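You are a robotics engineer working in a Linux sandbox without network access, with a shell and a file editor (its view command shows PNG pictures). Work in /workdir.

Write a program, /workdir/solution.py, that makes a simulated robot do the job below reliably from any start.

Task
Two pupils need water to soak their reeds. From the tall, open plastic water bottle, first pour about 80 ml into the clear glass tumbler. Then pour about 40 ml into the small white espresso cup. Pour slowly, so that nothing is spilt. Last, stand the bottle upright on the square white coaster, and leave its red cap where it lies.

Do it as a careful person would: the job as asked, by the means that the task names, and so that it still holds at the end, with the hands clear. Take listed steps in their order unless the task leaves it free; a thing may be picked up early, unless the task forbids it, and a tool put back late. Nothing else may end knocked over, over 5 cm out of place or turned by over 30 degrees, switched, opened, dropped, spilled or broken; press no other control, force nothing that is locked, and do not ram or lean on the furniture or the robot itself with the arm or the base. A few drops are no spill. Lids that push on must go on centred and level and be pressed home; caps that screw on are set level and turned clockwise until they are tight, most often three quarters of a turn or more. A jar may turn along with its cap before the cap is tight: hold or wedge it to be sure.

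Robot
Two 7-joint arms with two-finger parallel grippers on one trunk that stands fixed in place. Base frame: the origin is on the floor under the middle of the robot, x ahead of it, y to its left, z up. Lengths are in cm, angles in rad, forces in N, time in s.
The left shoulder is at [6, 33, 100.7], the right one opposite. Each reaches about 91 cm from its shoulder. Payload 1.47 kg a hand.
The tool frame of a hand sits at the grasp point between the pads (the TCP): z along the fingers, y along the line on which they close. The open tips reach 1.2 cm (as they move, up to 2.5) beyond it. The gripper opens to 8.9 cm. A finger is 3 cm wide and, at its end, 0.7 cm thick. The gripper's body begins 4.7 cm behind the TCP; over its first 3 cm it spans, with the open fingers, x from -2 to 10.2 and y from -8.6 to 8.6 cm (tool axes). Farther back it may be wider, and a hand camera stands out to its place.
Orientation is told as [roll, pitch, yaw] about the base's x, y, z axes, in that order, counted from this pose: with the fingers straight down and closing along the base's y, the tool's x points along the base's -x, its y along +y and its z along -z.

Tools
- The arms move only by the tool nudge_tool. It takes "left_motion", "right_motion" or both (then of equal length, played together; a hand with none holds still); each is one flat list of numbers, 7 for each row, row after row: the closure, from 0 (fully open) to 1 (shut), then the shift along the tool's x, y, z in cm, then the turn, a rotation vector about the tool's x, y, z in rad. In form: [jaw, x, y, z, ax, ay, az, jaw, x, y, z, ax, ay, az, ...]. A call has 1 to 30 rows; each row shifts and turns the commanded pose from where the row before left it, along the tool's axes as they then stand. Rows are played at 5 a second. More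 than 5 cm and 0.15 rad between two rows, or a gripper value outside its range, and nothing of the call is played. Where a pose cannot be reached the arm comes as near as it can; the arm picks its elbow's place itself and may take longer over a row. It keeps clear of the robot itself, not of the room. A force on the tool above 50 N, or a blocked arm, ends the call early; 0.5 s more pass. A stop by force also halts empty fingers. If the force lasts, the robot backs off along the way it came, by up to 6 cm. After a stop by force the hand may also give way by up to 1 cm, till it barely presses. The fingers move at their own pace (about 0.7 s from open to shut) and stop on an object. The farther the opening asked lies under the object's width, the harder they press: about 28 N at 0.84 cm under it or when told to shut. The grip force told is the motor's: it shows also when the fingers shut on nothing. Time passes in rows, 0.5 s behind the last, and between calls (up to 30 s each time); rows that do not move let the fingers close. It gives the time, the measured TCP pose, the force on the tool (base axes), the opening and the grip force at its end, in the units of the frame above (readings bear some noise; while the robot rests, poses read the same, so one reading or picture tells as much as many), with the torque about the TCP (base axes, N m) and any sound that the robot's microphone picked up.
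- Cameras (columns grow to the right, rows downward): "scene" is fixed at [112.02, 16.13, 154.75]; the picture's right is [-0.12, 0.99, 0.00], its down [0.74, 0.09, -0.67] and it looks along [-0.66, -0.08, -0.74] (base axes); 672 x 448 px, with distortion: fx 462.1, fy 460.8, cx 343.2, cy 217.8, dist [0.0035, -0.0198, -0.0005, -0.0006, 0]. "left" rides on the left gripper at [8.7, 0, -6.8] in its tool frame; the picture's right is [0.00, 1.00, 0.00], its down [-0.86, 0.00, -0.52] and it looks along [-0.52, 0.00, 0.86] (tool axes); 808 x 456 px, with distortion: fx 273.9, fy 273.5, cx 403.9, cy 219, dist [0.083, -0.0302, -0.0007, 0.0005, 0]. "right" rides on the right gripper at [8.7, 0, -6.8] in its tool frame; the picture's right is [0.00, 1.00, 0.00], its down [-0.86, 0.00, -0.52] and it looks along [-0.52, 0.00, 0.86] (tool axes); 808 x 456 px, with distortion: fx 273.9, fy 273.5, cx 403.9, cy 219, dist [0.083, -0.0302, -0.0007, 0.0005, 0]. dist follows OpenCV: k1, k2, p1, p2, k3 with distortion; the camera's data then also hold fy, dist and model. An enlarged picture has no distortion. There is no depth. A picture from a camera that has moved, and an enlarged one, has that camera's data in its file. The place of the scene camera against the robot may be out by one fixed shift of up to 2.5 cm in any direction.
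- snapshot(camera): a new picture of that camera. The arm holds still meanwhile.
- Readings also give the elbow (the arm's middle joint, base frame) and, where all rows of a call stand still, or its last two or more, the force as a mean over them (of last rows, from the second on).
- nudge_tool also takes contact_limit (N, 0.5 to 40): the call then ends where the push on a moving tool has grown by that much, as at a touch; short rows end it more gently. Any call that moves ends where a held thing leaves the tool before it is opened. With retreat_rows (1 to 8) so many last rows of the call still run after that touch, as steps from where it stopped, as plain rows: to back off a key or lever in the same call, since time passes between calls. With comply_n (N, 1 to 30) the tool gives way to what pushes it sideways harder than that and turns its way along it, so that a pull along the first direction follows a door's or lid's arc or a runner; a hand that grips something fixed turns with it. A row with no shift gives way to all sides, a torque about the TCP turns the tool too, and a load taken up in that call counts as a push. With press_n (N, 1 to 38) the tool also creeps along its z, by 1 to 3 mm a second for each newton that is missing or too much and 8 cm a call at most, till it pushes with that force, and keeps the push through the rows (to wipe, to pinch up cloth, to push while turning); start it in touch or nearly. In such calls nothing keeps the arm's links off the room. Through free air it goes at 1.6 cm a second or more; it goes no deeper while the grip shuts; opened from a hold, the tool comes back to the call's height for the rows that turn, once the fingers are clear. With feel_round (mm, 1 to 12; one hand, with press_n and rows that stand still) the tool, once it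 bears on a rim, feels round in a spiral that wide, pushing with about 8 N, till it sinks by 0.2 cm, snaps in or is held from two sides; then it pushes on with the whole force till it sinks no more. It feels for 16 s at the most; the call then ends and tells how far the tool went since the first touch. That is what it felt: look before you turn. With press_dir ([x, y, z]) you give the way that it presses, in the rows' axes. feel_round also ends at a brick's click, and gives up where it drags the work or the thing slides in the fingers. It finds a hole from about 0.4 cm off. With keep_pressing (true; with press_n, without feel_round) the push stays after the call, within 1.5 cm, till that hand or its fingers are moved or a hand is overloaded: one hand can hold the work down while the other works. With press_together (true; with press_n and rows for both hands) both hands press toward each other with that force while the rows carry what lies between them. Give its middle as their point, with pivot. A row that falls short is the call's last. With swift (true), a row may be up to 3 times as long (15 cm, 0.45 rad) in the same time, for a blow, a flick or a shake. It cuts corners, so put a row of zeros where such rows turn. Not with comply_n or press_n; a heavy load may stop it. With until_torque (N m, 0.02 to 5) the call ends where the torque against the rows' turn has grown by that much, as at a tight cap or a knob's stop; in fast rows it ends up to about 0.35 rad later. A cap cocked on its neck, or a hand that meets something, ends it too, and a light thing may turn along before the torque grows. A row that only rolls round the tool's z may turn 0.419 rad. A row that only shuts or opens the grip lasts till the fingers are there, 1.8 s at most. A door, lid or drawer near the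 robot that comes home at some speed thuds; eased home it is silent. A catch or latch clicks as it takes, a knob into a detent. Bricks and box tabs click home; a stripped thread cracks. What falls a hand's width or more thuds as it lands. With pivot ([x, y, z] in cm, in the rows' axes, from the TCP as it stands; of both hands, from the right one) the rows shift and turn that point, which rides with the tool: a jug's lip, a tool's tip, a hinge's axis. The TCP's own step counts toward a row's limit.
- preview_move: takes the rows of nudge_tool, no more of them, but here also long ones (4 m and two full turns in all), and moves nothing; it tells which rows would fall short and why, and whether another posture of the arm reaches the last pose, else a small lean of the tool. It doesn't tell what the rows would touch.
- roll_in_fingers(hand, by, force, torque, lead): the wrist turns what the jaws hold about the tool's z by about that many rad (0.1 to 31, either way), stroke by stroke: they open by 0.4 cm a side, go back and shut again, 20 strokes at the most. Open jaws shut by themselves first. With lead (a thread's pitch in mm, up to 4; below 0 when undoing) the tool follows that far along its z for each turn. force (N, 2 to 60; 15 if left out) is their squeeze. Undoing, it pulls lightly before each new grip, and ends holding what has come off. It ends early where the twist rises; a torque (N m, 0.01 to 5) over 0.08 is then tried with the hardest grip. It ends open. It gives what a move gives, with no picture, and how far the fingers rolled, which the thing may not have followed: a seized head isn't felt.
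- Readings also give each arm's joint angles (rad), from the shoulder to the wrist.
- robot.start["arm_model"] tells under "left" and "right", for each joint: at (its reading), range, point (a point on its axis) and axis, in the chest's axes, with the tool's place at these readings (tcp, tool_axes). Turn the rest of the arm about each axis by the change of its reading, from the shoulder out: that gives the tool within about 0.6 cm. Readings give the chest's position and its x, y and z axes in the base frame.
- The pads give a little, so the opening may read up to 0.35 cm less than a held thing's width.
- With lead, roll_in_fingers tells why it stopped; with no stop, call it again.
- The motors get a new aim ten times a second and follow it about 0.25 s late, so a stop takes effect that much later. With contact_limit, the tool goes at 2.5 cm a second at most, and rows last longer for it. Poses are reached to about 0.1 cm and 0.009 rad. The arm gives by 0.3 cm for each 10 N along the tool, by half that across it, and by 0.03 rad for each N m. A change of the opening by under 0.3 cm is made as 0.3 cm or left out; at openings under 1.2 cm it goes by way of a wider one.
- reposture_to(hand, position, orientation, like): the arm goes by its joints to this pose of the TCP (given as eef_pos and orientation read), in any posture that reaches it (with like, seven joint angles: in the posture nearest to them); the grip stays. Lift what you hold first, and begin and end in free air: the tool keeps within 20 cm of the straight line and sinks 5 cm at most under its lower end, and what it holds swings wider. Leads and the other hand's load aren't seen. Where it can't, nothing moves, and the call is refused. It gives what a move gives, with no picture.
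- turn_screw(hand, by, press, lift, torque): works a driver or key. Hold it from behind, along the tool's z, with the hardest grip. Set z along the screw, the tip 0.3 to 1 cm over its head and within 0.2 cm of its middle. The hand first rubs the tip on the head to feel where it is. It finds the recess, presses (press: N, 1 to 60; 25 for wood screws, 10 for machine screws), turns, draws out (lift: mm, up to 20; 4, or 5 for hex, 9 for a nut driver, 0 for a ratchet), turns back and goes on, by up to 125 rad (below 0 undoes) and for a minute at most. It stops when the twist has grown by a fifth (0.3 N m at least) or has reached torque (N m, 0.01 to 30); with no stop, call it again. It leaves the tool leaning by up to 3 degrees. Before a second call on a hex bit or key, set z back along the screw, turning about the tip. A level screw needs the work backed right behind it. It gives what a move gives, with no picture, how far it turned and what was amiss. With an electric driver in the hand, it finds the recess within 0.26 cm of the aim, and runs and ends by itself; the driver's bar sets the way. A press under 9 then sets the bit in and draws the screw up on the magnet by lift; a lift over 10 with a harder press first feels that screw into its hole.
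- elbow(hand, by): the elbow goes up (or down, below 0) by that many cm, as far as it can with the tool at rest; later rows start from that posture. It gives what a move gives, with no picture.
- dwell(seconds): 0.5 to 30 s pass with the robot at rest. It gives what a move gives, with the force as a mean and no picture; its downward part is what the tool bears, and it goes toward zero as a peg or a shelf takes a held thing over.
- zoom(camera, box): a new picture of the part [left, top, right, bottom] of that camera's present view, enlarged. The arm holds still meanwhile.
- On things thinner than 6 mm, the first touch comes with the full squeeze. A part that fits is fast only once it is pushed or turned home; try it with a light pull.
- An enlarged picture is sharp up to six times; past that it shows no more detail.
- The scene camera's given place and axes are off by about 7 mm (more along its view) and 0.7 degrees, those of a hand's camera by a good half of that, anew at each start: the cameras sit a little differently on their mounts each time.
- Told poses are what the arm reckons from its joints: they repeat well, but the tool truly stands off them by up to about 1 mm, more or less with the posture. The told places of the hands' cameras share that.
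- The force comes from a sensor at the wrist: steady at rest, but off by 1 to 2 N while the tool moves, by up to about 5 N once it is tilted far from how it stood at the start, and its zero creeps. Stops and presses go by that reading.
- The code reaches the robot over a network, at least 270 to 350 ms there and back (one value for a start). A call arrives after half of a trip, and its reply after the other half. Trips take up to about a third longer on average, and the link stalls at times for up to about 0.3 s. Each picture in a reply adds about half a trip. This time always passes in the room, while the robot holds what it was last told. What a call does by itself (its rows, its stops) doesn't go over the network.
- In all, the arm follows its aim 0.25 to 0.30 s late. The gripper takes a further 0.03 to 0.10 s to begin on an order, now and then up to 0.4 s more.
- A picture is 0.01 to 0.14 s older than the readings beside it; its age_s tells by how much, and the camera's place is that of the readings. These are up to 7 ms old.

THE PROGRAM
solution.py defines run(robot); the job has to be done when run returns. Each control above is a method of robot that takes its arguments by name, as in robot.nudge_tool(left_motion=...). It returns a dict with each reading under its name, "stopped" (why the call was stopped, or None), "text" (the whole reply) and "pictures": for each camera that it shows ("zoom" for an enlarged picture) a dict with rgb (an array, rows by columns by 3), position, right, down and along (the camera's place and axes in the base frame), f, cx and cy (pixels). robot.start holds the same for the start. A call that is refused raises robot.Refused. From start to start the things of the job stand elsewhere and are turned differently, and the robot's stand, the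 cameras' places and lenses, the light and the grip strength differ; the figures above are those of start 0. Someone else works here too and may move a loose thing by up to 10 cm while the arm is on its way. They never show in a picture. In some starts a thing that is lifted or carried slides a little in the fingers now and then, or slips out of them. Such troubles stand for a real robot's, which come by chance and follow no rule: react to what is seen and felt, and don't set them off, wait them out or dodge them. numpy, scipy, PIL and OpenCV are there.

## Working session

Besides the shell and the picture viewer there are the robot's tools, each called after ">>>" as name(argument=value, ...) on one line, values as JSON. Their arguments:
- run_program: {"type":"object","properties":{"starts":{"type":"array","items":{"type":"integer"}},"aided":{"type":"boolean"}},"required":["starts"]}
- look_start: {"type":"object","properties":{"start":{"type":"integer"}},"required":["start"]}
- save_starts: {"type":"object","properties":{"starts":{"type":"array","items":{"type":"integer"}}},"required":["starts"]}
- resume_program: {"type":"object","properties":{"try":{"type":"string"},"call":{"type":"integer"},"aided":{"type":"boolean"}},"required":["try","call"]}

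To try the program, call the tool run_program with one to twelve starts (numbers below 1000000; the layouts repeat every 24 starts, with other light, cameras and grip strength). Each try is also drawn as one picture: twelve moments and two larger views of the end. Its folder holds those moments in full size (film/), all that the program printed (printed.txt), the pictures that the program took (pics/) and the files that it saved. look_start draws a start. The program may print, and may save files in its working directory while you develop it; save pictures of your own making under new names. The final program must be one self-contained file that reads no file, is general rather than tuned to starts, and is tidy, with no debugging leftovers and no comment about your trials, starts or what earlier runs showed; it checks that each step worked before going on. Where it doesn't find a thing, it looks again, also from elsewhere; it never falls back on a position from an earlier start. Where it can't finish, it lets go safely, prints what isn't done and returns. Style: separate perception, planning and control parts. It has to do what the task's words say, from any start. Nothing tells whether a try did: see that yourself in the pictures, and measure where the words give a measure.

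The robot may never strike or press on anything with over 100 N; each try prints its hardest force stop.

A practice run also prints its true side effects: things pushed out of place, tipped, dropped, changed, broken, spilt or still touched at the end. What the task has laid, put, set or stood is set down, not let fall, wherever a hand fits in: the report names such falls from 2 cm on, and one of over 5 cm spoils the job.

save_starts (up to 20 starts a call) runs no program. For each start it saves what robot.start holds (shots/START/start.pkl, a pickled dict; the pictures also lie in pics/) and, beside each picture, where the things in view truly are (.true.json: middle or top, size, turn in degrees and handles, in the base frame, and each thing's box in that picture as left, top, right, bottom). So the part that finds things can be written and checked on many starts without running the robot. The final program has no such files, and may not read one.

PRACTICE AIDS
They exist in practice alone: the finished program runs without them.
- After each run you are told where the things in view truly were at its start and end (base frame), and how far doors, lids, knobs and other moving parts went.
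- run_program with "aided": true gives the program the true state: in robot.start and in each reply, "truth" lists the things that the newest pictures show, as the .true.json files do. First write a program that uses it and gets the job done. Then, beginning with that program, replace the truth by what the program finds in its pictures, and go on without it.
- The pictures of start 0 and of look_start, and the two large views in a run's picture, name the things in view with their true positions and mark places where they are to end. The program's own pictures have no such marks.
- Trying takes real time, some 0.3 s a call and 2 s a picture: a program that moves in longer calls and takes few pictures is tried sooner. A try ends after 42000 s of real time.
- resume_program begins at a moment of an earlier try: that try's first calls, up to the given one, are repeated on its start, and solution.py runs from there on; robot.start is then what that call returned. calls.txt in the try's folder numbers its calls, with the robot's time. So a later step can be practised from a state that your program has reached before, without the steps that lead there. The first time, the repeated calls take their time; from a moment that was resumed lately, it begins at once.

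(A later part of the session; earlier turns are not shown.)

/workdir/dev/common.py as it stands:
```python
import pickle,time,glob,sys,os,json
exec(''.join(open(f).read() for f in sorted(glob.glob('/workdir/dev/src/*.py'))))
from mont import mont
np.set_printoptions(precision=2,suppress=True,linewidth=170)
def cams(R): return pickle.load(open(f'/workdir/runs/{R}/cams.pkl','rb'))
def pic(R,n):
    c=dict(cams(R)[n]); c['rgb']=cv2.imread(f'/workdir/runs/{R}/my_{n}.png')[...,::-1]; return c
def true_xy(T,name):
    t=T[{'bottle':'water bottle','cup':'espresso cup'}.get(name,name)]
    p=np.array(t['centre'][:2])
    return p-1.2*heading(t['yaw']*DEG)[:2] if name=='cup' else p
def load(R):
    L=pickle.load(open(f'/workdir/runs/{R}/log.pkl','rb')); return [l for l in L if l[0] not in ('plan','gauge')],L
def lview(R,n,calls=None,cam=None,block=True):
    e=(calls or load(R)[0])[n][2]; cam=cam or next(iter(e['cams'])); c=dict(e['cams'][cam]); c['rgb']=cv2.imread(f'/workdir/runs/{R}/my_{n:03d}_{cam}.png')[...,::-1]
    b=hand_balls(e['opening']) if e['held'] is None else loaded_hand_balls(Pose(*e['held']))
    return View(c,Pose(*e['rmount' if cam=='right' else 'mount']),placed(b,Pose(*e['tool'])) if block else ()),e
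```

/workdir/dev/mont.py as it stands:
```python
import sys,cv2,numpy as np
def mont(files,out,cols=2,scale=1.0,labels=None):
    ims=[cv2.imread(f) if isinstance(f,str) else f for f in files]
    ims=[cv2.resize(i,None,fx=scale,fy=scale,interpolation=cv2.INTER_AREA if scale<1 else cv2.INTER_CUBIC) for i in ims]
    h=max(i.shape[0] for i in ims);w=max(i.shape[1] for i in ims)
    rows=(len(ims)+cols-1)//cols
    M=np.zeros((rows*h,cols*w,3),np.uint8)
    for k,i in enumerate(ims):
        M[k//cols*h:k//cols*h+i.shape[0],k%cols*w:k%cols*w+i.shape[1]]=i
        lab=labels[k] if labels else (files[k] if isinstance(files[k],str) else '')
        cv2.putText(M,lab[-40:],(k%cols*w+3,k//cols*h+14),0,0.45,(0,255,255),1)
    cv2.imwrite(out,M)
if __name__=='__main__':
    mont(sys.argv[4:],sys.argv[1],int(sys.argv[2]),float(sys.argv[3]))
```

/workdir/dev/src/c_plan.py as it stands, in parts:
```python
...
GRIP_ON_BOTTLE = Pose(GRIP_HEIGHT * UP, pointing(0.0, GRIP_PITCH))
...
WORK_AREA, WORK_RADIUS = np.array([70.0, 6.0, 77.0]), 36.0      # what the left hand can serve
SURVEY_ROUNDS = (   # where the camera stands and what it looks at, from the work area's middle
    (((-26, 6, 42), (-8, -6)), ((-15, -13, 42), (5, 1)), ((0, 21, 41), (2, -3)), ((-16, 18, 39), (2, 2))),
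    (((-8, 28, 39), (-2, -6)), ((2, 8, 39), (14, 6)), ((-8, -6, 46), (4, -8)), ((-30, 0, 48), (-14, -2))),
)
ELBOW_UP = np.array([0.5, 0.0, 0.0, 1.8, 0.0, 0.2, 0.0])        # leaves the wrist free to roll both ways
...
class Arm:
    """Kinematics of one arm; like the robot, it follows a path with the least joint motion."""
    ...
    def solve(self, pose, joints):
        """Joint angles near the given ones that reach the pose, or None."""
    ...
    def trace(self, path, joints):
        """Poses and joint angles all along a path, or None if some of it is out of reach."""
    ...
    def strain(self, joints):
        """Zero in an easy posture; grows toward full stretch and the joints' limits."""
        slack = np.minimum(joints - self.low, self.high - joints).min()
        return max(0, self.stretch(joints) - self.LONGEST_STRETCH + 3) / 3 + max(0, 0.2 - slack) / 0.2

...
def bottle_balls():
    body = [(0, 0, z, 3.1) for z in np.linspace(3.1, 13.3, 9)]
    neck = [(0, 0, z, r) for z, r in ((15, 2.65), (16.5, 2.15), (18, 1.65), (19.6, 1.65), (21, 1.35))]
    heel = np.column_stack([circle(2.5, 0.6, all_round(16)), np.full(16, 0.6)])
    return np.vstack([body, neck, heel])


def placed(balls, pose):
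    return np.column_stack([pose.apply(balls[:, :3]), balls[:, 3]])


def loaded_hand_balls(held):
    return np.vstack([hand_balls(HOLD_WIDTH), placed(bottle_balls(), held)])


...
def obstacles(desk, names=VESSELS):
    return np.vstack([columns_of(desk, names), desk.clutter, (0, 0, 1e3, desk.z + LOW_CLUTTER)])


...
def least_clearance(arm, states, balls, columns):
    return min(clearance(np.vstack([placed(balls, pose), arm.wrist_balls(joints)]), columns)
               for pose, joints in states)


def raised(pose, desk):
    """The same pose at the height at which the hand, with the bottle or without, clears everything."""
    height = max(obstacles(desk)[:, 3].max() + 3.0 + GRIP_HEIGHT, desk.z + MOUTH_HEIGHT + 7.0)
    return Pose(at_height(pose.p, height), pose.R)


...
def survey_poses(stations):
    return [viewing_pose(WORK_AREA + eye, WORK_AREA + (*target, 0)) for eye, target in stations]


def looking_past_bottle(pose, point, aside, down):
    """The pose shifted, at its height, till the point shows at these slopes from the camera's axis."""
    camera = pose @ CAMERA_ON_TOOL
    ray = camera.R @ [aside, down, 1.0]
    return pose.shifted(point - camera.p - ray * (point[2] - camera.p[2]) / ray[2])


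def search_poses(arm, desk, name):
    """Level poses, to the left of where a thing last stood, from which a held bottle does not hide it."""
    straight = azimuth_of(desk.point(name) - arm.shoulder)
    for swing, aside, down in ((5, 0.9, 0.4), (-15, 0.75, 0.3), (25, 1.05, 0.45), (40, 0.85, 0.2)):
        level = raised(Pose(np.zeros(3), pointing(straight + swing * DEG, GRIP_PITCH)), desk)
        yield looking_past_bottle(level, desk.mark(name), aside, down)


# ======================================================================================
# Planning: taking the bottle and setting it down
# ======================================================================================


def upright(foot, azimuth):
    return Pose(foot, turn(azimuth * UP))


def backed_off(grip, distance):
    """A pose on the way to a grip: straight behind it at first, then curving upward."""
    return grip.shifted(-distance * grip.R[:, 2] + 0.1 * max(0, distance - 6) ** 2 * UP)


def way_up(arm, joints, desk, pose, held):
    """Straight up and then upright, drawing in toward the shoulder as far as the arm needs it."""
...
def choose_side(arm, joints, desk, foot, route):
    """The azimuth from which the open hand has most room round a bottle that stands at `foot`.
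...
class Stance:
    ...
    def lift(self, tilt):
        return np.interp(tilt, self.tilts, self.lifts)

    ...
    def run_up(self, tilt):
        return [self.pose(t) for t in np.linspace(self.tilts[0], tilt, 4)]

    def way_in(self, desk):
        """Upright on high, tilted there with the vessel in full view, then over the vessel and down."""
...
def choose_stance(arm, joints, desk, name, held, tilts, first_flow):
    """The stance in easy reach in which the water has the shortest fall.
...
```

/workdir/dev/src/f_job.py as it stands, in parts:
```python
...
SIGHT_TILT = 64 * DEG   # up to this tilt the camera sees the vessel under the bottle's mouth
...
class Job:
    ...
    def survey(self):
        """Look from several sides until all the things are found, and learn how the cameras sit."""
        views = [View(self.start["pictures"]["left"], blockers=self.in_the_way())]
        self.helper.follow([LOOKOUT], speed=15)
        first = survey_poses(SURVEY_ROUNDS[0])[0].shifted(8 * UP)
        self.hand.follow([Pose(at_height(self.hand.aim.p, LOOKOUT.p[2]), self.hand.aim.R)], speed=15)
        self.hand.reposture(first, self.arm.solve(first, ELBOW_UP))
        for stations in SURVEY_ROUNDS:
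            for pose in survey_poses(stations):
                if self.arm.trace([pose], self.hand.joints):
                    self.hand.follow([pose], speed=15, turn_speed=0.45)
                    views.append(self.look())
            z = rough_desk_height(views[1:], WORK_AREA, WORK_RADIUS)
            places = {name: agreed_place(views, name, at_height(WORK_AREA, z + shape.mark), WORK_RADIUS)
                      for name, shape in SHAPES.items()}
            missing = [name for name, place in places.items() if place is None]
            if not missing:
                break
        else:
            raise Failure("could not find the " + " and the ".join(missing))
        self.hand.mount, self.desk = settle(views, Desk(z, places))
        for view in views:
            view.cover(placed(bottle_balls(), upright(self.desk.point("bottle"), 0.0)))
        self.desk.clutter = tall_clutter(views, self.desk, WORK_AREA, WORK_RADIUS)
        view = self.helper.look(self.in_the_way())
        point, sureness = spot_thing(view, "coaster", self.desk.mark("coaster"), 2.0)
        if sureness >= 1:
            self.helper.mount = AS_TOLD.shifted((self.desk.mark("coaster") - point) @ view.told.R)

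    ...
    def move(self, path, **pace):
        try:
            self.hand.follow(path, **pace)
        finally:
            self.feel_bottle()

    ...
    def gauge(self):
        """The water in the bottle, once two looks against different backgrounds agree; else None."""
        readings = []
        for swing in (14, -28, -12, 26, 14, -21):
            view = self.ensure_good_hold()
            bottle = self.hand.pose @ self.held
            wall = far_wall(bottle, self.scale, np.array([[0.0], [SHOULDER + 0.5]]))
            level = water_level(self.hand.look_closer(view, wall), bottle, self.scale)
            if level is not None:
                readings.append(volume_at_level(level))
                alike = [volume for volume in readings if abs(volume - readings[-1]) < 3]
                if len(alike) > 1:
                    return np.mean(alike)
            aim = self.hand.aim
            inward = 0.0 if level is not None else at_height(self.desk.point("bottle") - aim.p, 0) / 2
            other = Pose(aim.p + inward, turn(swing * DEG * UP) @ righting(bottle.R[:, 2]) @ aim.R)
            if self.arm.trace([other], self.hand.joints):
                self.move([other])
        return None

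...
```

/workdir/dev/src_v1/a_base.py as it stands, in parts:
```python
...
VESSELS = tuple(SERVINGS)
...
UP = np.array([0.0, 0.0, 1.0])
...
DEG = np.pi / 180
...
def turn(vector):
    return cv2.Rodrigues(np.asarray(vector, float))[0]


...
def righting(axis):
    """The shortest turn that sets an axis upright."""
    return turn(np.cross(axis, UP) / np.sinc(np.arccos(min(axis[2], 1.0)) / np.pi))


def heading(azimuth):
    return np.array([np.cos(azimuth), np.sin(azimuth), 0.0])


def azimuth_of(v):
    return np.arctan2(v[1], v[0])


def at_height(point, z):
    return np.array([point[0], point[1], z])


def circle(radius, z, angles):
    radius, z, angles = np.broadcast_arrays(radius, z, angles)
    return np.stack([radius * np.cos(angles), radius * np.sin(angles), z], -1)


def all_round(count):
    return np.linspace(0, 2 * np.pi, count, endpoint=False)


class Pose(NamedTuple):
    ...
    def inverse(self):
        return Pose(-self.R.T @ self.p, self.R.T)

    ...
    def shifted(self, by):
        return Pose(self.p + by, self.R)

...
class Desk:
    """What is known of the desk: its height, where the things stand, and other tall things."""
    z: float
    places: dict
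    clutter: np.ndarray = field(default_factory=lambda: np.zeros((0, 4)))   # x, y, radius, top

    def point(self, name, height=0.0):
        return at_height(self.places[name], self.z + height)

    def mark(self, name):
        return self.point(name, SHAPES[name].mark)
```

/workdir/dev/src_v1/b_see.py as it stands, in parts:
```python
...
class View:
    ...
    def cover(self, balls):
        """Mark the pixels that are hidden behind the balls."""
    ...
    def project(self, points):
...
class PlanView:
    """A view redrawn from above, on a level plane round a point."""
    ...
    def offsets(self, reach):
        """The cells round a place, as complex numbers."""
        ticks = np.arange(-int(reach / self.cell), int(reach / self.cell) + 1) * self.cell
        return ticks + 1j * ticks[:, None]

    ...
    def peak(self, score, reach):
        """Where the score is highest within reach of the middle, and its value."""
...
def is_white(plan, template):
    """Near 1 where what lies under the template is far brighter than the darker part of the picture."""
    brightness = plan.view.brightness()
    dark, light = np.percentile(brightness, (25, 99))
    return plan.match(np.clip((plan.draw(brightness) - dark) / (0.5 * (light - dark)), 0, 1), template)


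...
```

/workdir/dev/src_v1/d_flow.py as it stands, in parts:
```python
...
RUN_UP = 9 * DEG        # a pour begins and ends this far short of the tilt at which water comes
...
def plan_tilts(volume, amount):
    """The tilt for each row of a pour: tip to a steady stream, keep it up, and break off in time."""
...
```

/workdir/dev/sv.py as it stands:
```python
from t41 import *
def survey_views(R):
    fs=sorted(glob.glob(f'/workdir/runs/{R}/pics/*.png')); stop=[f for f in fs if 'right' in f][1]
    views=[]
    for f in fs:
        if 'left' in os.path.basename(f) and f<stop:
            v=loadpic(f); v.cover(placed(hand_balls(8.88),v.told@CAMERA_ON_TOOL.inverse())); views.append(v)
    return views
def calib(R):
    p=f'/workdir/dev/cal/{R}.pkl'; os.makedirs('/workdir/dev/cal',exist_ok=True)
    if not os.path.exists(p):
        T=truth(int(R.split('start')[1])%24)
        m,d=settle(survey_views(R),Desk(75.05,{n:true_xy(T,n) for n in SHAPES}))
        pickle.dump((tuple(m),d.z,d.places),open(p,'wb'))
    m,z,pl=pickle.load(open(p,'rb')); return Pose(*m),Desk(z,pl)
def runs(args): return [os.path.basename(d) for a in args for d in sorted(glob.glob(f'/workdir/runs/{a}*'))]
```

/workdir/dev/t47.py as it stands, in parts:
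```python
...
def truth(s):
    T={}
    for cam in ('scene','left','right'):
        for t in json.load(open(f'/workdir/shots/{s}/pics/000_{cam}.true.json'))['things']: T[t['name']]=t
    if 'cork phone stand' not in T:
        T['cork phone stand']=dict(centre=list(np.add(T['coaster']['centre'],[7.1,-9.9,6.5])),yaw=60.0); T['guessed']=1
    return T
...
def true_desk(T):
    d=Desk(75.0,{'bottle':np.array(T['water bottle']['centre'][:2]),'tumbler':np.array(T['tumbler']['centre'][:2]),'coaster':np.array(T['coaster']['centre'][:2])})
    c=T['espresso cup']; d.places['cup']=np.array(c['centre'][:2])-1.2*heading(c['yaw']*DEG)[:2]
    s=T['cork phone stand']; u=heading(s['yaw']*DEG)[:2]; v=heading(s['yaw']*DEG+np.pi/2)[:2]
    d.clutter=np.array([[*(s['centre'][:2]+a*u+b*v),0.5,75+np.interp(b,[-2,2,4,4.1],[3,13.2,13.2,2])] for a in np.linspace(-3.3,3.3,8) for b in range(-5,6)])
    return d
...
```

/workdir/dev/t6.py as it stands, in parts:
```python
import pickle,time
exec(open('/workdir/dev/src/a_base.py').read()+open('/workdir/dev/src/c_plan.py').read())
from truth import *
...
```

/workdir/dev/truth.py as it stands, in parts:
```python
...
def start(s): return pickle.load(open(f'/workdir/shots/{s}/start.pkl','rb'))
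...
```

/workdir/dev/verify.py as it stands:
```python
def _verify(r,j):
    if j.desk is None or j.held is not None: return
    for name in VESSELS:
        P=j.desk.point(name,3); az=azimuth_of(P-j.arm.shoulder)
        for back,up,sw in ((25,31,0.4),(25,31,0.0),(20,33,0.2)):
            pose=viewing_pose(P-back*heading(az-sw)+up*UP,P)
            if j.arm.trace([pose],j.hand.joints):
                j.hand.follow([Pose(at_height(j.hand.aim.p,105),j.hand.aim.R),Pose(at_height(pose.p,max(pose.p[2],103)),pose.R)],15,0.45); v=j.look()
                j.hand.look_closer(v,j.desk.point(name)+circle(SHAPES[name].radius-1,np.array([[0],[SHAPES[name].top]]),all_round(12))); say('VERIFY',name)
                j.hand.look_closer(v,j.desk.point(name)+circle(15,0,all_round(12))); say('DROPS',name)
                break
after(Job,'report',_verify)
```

View /workdir/dev/m1.png

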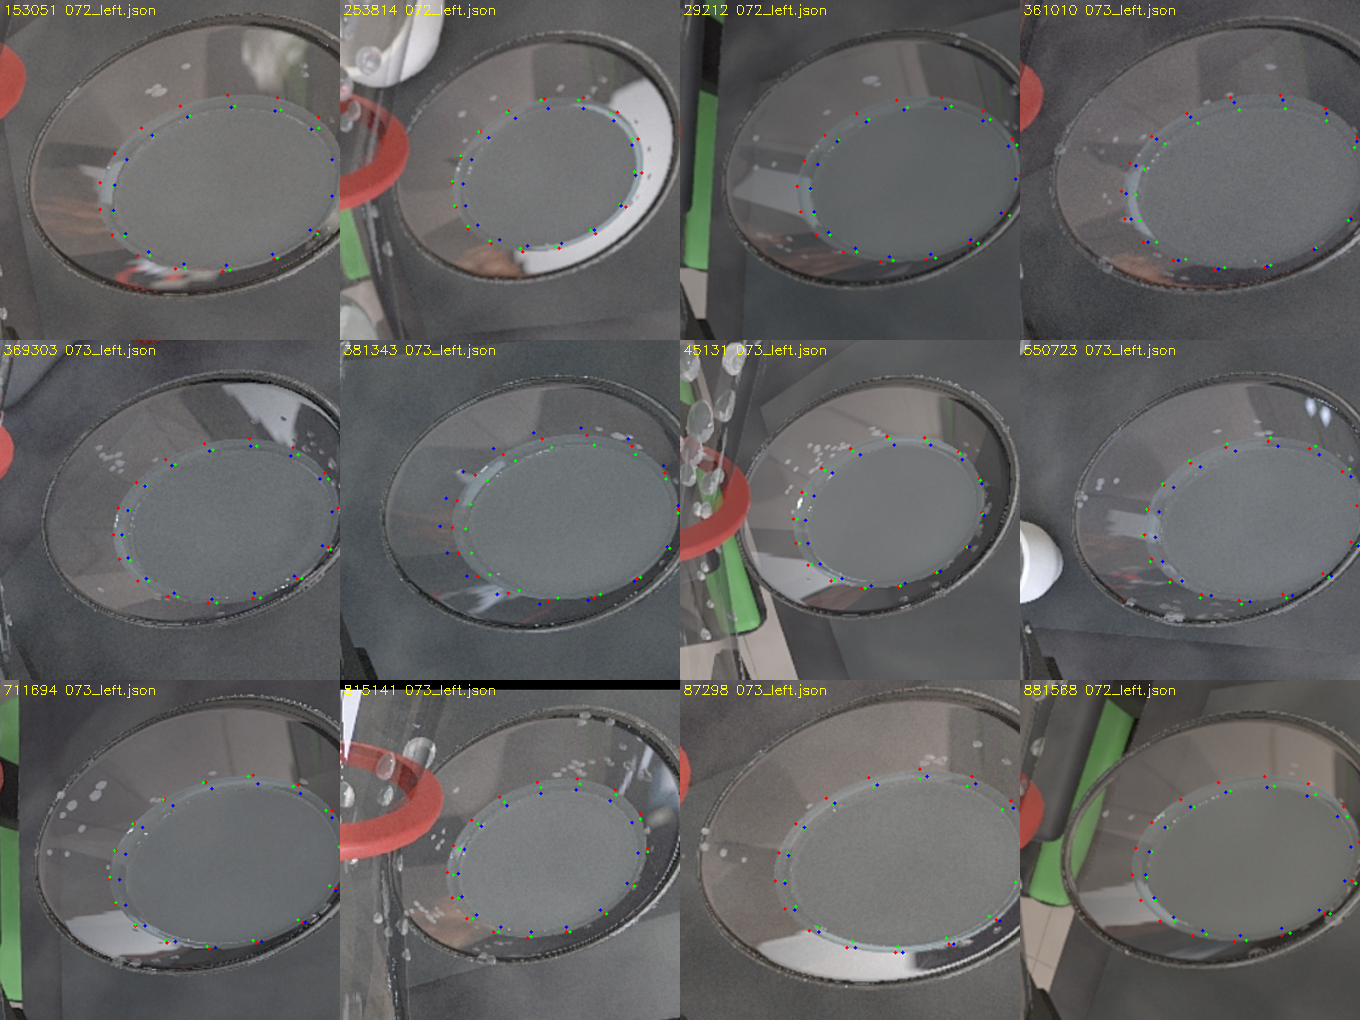

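```bash
cd /workdir/dev && cp -r src src_v2 && python - <<'EOF'
def sub(f,a,b):
    s=open(f).read(); assert s.count(a)==1,(f,a,s.count(a)); open(f,'w').write(s.replace(a,b))
sub('src/a_base.py','''    """What is known of the desk: its height, where the things stand, and other tall things."""''',
 '''    """What is known of the desk: its height, where the things stand, other tall things, a dark patch."""''')
sub('src/a_base.py','''# x, y, radius, top
''','''# x, y, radius, top
    backdrop: np.ndarray = None
''')
s=open('src/b_see.py').read().rstrip('\n')
s+='''


def darkest_patch(views, desk, radius=8.0, reach=14.0):
    """The middle of the patch of desk, near the bottle and the vessels, that is darkest from all sides."""
    middle = np.mean([desk.point(name) for name in ("bottle", *VESSELS)], axis=0)
    plans = [PlanView(view, middle, reach + radius, 0.5) for view in views]
    disc = 1.0 * (np.abs(plans[0].offsets(radius)) < radius)
    return plans[0].peak(1 - np.mean([is_white(plan, disc) ** 2 for plan in plans], axis=0), reach)[0]


'''
open('src/b_see.py','w').write(s)
sub('src/c_plan.py','''        yield looking_past_bottle(level, desk.mark(name), aside, down)
''','''        yield looking_past_bottle(level, desk.mark(name), aside, down)


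def gauging_pose(arm, desk, held, swing):
    """The bottle upright before the dark patch; a light ground would shine through it like water."""
    straight = azimuth_of(desk.backdrop - arm.shoulder)
    return raised(Pose(desk.backdrop - 9.0 * heading(straight), turn((straight + swing) * UP) @ held.R.T), desk)
''')
sub('src/c_plan.py','''    return raised(Pose(desk.backdrop - 9.0 * heading(straight), turn((straight + swing) * UP) @ held.R.T), desk)
''','''    return raised(upright(desk.backdrop - 9.0 * heading(straight), straight + swing) @ held.inverse(), desk)
''')
sub('src/f_job.py','''WORK_AREA, WORK_RADIUS)
        view = self.helper''','''WORK_AREA, WORK_RADIUS)
        self.desk.backdrop = darkest_patch(views[1:], self.desk)
        view = self.helper''')
sub('src/f_job.py','''once two looks against different backgrounds agree; else None."""
        readings = []
        for swing in (14, -28, -12, 26, 14, -21):
''','''once two looks from different sides agree; else None."""
        readings = []
        for swing in (7, -7, -20, 0, 20, 13):
            pose = gauging_pose(self.arm, self.desk, self.held, swing * DEG)
            if self.arm.trace([pose], self.hand.joints):
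                self.move([pose])
''')
sub('src/f_job.py','''            aim = self.hand.aim
            inward = 0.0 if level is not None else at_height(self.desk.point("bottle") - aim.p, 0) / 2
            other = Pose(aim.p + inward, turn(swing * DEG * UP) @ righting(bottle.R[:, 2]) @ aim.R)
            if self.arm.trace([other], self.hand.joints):
                self.move([other])
''','')
EOF
grep -n "righting" src/*.py; cat > t50.py <<'EOF'
from sv import *
def go(R):
    m,d=calib(R); vs=survey_views(R)
    for v in vs: v.mount=m; v.cover(placed(bottle_balls(),upright(d.point('bottle'),0.0)))
    t=time.time(); p=darkest_patch(vs[1:],d); t=time.time()-t
    v=vs[-1]; im=v.rgb.astype(np.uint8)[...,::-1].copy()
    for q in v.project(p+circle(8,0,all_round(60))): cv2.circle(im,tuple(np.int32(q)),1,(0,255,255),-1)
    return R,p,t,im[20:400,180:640]
Rs={int(R.split('start')[1])%24:R for R in runs(['016','018','020'])}
out=Pool(6).map(go,[Rs[k] for k in sorted(Rs)])
for o in out: print(o[:3])
mont([o[3] for o in out],'m1.png',5,0.85,[o[0] for o in out])
EOF
python t50.py
```

```text
src/a_base.py:77:def righting(axis):
('020_start881568', array([66.99,  1.9 , 75.1 ]), 0.10463762283325195)
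('018_start151777', array([69.4 , -2.9 , 75.14]), 0.15500545501708984)
('020_start361010', array([77.11, -4.28, 74.88]), 0.10775351524353027)
('020_start153051', array([65.72,  1.69, 75.17]), 0.16572070121765137)
('020_start29212', array([73.68,  0.26, 75.14]), 0.14680218696594238)
('020_start815141', array([65.74,  3.  , 75.04]), 0.14667057991027832)
('018_start19422', array([70.64, -1.16, 75.21]), 0.16906070709228516)
('020_start381343', array([73.85,  3.16, 75.34]), 0.13995742797851562)
('018_start604953', array([70.47, -0.79, 75.06]), 0.1606769561767578)
('020_start87298', array([65.18,  2.2 , 75.11]), 0.13235878944396973)
('020_start45131', array([71.3 ,  0.67, 75.09]), 0.1311042308807373)
('016_start12', array([73.73, -5.32, 75.18]), 0.29346632957458496)
('016_start13', array([74.25, -4.3 , 75.06]), 0.1495976448059082)
('020_start253814', array([67.63,  5.07, 75.19]), 0.15359091758728027)
('020_start369303', array([69.28, -5.51, 74.99]), 0.15145587921142578)
('016_start16', array([62.92,  5.69, 75.02]), 0.14241743087768555)
('016_start17', array([69.33, -2.  , 74.91]), 0.13077282905578613)
('016_start18', array([66.57,  1.6 , 75.13]), 0.09667611122131348)
('020_start550723', array([69.96, -1.09, 75.04]), 0.1347825527191162)
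('016_start20', array([71.32,  8.09, 75.3 ]), 0.04274272918701172)
('016_start21', array([66.91,  4.5 , 75.11]), 0.10338568687438965)
('020_start711694', array([77.1 , -6.26, 74.9 ]), 0.15512681007385254)
('016_start23', array([68.92,  3.87, 75.05]), 0.043556928634643555)
```

View /workdir/dev/m1.png

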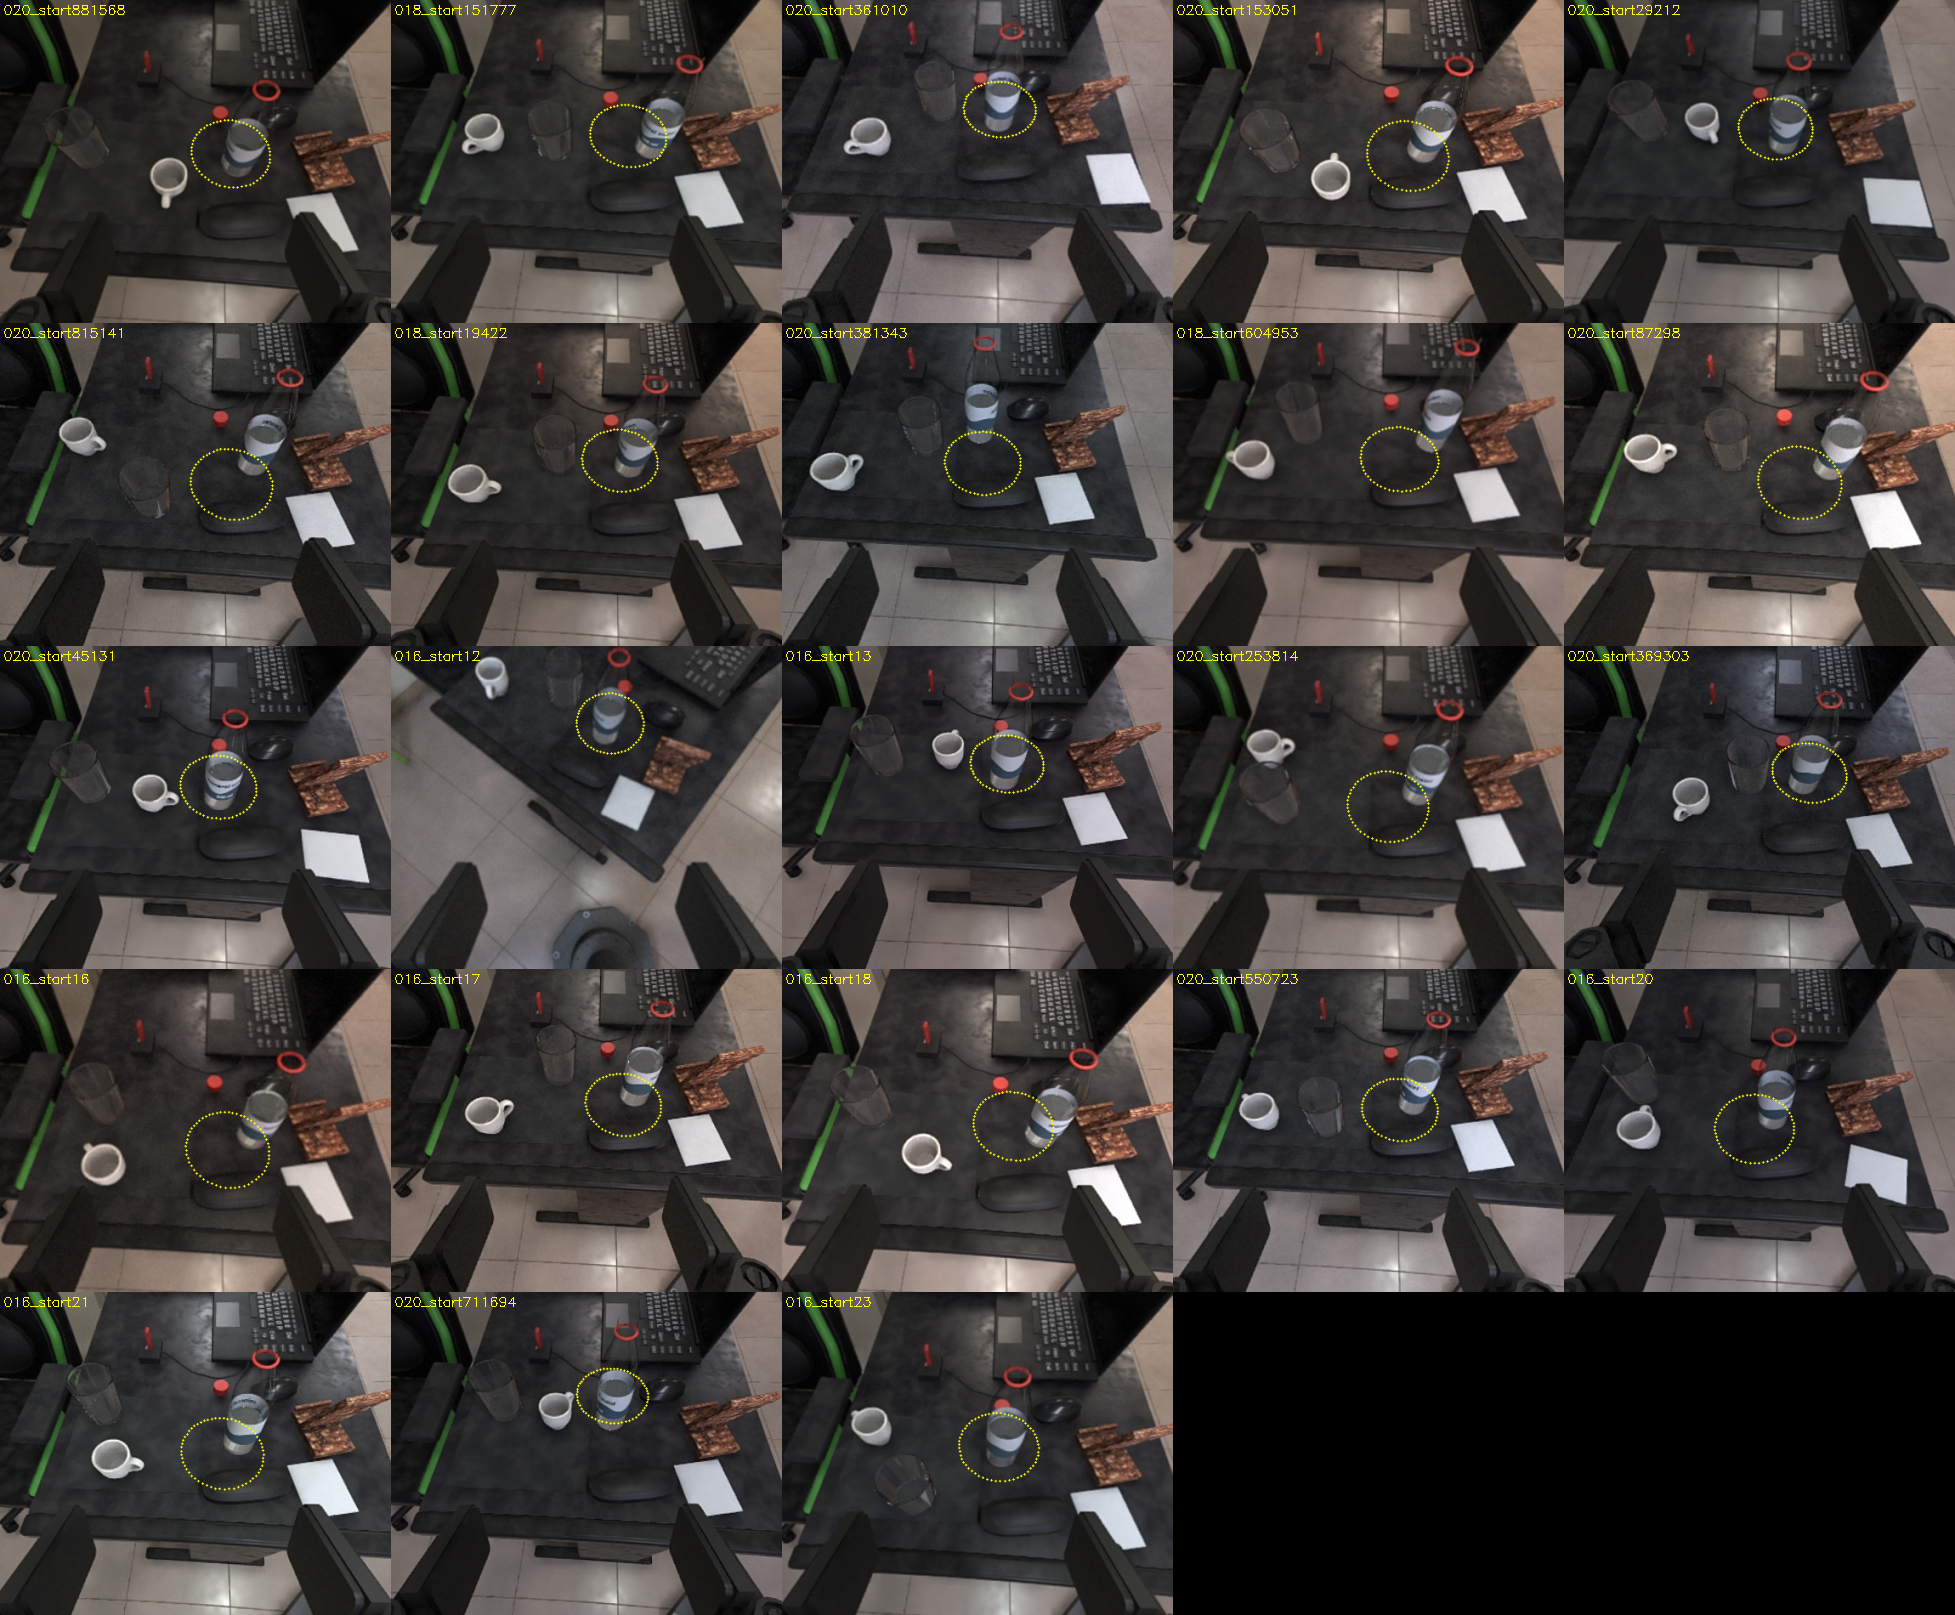

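```bash
cd /workdir/dev && python - <<'EOF'
s=open('src/a_base.py').read()
a=s.index('def righting'); b=s.index('def heading')
open('common.py','a').write('\n'+s[a:b])
open('src/a_base.py','w').write(s[:a]+s[b:])
EOF
grep -n righting logwrap.py verify.py; ls -t t*.py | head -8; cat $(grep -l choose_stance $(ls -t t*.py) | head -1)
```

```text
t50.py
t49.py
t47.py
t48.py
t46.py
t45.py
t44.py
t43.py
import pickle,glob,json,sys,time
from multiprocessing import Pool
def lib(d):
    g={'__name__':'__main__'}; exec(''.join(open(f).read() for f in sorted(glob.glob(f'/workdir/dev/{d}/*.py'))),g); return g
OLD,NEW=lib('src_v1'),lib('src'); globals().update({k:v for k,v in NEW.items() if k!='__name__'})
np.set_printoptions(precision=1,suppress=True,linewidth=170); cv2.setNumThreads(1)
def truth(s):
    T={}
    for cam in ('scene','left','right'):
        for t in json.load(open(f'/workdir/shots/{s}/pics/000_{cam}.true.json'))['things']: T[t['name']]=t
    if 'cork phone stand' not in T:
        T['cork phone stand']=dict(centre=list(np.add(T['coaster']['centre'],[7.1,-9.9,6.5])),yaw=60.0); T['guessed']=1
    return T
def box(t,top=None):
    u=heading(t['yaw']*DEG)[:2]; v=heading(t['yaw']*DEG+np.pi/2)[:2]; a,b,_=np.array(t['size'])/2-0.5
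    return np.array([[*(t['centre'][:2]+x*u+y*v),0.5,t['foot_top_z'][1]] for x in np.linspace(-a,a,12) for y in np.linspace(-b,b,12)])
def true_desk(T):
    d=Desk(75.0,{'bottle':np.array(T['water bottle']['centre'][:2]),'tumbler':np.array(T['tumbler']['centre'][:2]),'coaster':np.array(T['coaster']['centre'][:2])})
    c=T['espresso cup']; d.places['cup']=np.array(c['centre'][:2])-1.2*heading(c['yaw']*DEG)[:2]
    s=T['cork phone stand']; u=heading(s['yaw']*DEG)[:2]; v=heading(s['yaw']*DEG+np.pi/2)[:2]
    d.clutter=np.array([[*(s['centre'][:2]+a*u+b*v),0.5,75+np.interp(b,[-2,2,4,4.1],[3,13.2,13.2,2])] for a in np.linspace(-3.3,3.3,8) for b in range(-5,6)])
    return d
def one(s):
    st=pickle.load(open(f'/workdir/shots/{s}/start.pkl','rb')); arm=Arm(st,'left'); T=truth(s); desk=true_desk(T)
    P=survey_poses(SURVEY_ROUNDS[0]); q=arm.solve(P[0].shifted(8*UP),ELBOW_UP)
    for p in P:
        S=arm.trace([p],q); q=S[-1][1] if S else q
    route=lambda g:[backed_off(g,d) for d in (17,13,10,7,4,0)]
    g=upright(desk.point('bottle'),choose_side(arm,q,desk,desk.point('bottle'),route))@GRIP_ON_BOTTLE; held=GRIP_ON_BOTTLE.inverse()
    q=arm.trace(route(g),q)[-1][1]; q=arm.trace(way_up(arm,q,desk,g,held),q)[-1][1]; line='%2d'%s+('?' if 'guessed' in T else ' ')
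    low=[]
    for n in ('computer mouse','glasses case','bottle cap'):
        for k in range(24):
            U=truth(k)
            if n in U and 'guessed' not in U:
                low.append(box(U[n])+np.r_[np.subtract(T['cork phone stand']['centre'],U['cork phone stand']['centre'])[:2],0,0]); break
    low=np.vstack(low)
    for name,v,a in (('tumbler',V0,78),('cup',V0-80,33)):
        tl=plan_tilts(v,a); first=tl[0]; tilts=np.linspace(min(SIGHT_TILT,first-4*DEG),tl.max(),9); line+=' || '+name[0]
        for G in (OLD,NEW):
            t0=time.time()
            try: sc=G['choose_stance'](arm,q,desk,name,held,tilts,first+RUN_UP)
            except G['Setback'] as e: line+=' | az 0 spin 0 lift 99 str 0 sag 0 low 0'; continue
            oth=obstacles(desk,[o for o in VESSELS if o!=name])[:-1]
            cl=[min(clearance(placed(sagging_balls(held),sc.pose(t)),o) for t in tilts) for o in (oth,low)]
            line+=' | az %4.0f spin %3.0f lift %.1f str %.1f sag %4.1f low %4.1f'%(sc.azimuth/DEG,sc.spin/DEG,sc.lift(first+RUN_UP),sc.strain,*np.minimum(cl,9))
    return line+' %.1fs'%(time.time()-t0)
V0=float(sys.argv[1])
if __name__=='__main__':
    for l in Pool(2).map(one,range(24)): print(l)
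```

```bash
cd /workdir/dev && python - <<'EOF'
import glob,re,subprocess
f=subprocess.check_output("grep -l choose_stance $(ls -t t*.py) | head -1",shell=True,text=True).strip()
s=open(f).read()
head=s[:s.index('def one(s):')]
open('t51.py','w').write(head+'''
PATCH={0:(67,1.9),1:(69.4,-2.9),2:(77.1,-4.3),3:(65.7,1.7),4:(73.7,.3),5:(65.7,3),6:(70.6,-1.2),7:(73.9,3.2),8:(68,1),9:(70.5,-.8),10:(65.2,2.2),11:(71.3,.7),12:(73.7,-5.3),13:(74.3,-4.3),14:(67.6,5.1),15:(69.3,-5.5),16:(62.9,5.7),17:(69.3,-2),18:(66.6,1.6),19:(70,-1.1),20:(71.3,8.1),21:(66.9,4.5),22:(77.1,-6.3),23:(68.9,3.9)}
def one(s):
    st=pickle.load(open(f'/workdir/shots/{s}/start.pkl','rb')); arm=Arm(st,'left'); T=truth(s); desk=true_desk(T); desk.backdrop=at_height(PATCH[s],75)
    P=survey_poses(SURVEY_ROUNDS[0]); q=arm.solve(P[0].shifted(8*UP),ELBOW_UP)
    for p in P:
        S=arm.trace([p],q); q=S[-1][1] if S else q
    route=lambda g:[backed_off(g,d) for d in (17,13,10,7,4,0)]
    g=upright(desk.point('bottle'),choose_side(arm,q,desk,desk.point('bottle'),route))@GRIP_ON_BOTTLE; held=GRIP_ON_BOTTLE.inverse()
    q=arm.trace(route(g),q)[-1][1]; q=arm.trace(way_up(arm,q,desk,g,held),q)[-1][1]; line='%2d'%s
    for name,v,a in (('tumbler',V0,78),('tumbler',V0-72,8),('cup',V0-80,33),('cup',V0-112,8)):
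        S=arm.trace([gauging_pose(arm,desk,held,w*DEG) for w in (7,-7)],q)
        if S is None: line+=' NOGAUGE'
        else: q=S[-1][1]; line+=' || g %.1f %.1f'%(max(arm.strain(x) for _,x in S[2:]),least_clearance(arm,S,loaded_hand_balls(held),obstacles(desk)))
        tl=plan_tilts(v,a); first=tl[0]; tilts=np.linspace(min(SIGHT_TILT,first-4*DEG),tl.max(),9)
        try: sc=choose_stance(arm,q,desk,name,held,tilts,first+RUN_UP)
        except Setback: line+=' FAIL'; continue
        line+=' %s az %4.0f sp %3.0f l %.1f s %.1f'%(name[0],sc.azimuth/DEG,sc.spin/DEG,sc.lift(first+RUN_UP),sc.strain)
        way=sc.way_in(desk); S=arm.trace(way+sc.run_up(tl.max())+sc.run_up(first)[::-1]+way[-1:],q)
        if S is None: line+=' NOTRACE'; continue
        q=S[-1][1]; q=arm.trace(way_up(arm,q,desk,way[-1],held),q)[-1][1]
    return line
V0=float(sys.argv[1])
if __name__=='__main__':
    for l in Pool(4).map(one,range(24)): print(l)
''')
EOF
nproc; time python t51.py 215
```

```text
2multiprocessing.pool.RemoteTraceback: 
"""
Traceback (most recent call last):
  File "/workdir/dev/t51.py", line 43, in one
    q=S[-1][1]; q=arm.trace(way_up(arm,q,desk,way[-1],held),q)[-1][1]
                  ~~~~~~~~~~~~~~~~~~~~~~~~~~~~~~~~~~~~~~~~~~~~^^^^
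TypeError: 'NoneType' object is not subscriptable
"""

The above exception was the direct cause of the following exception:

Traceback (most recent call last):
  File "/workdir/dev/t51.py", line 47, in <module>
    for l in Pool(4).map(one,range(24)): print(l)
             ~~~~~~~~~~~^^^^^^^^^^^^^^^
TypeError: 'NoneType' object is not subscriptable

real	1m49.807s
user	3m33.554s
sys	0m0.180s
```

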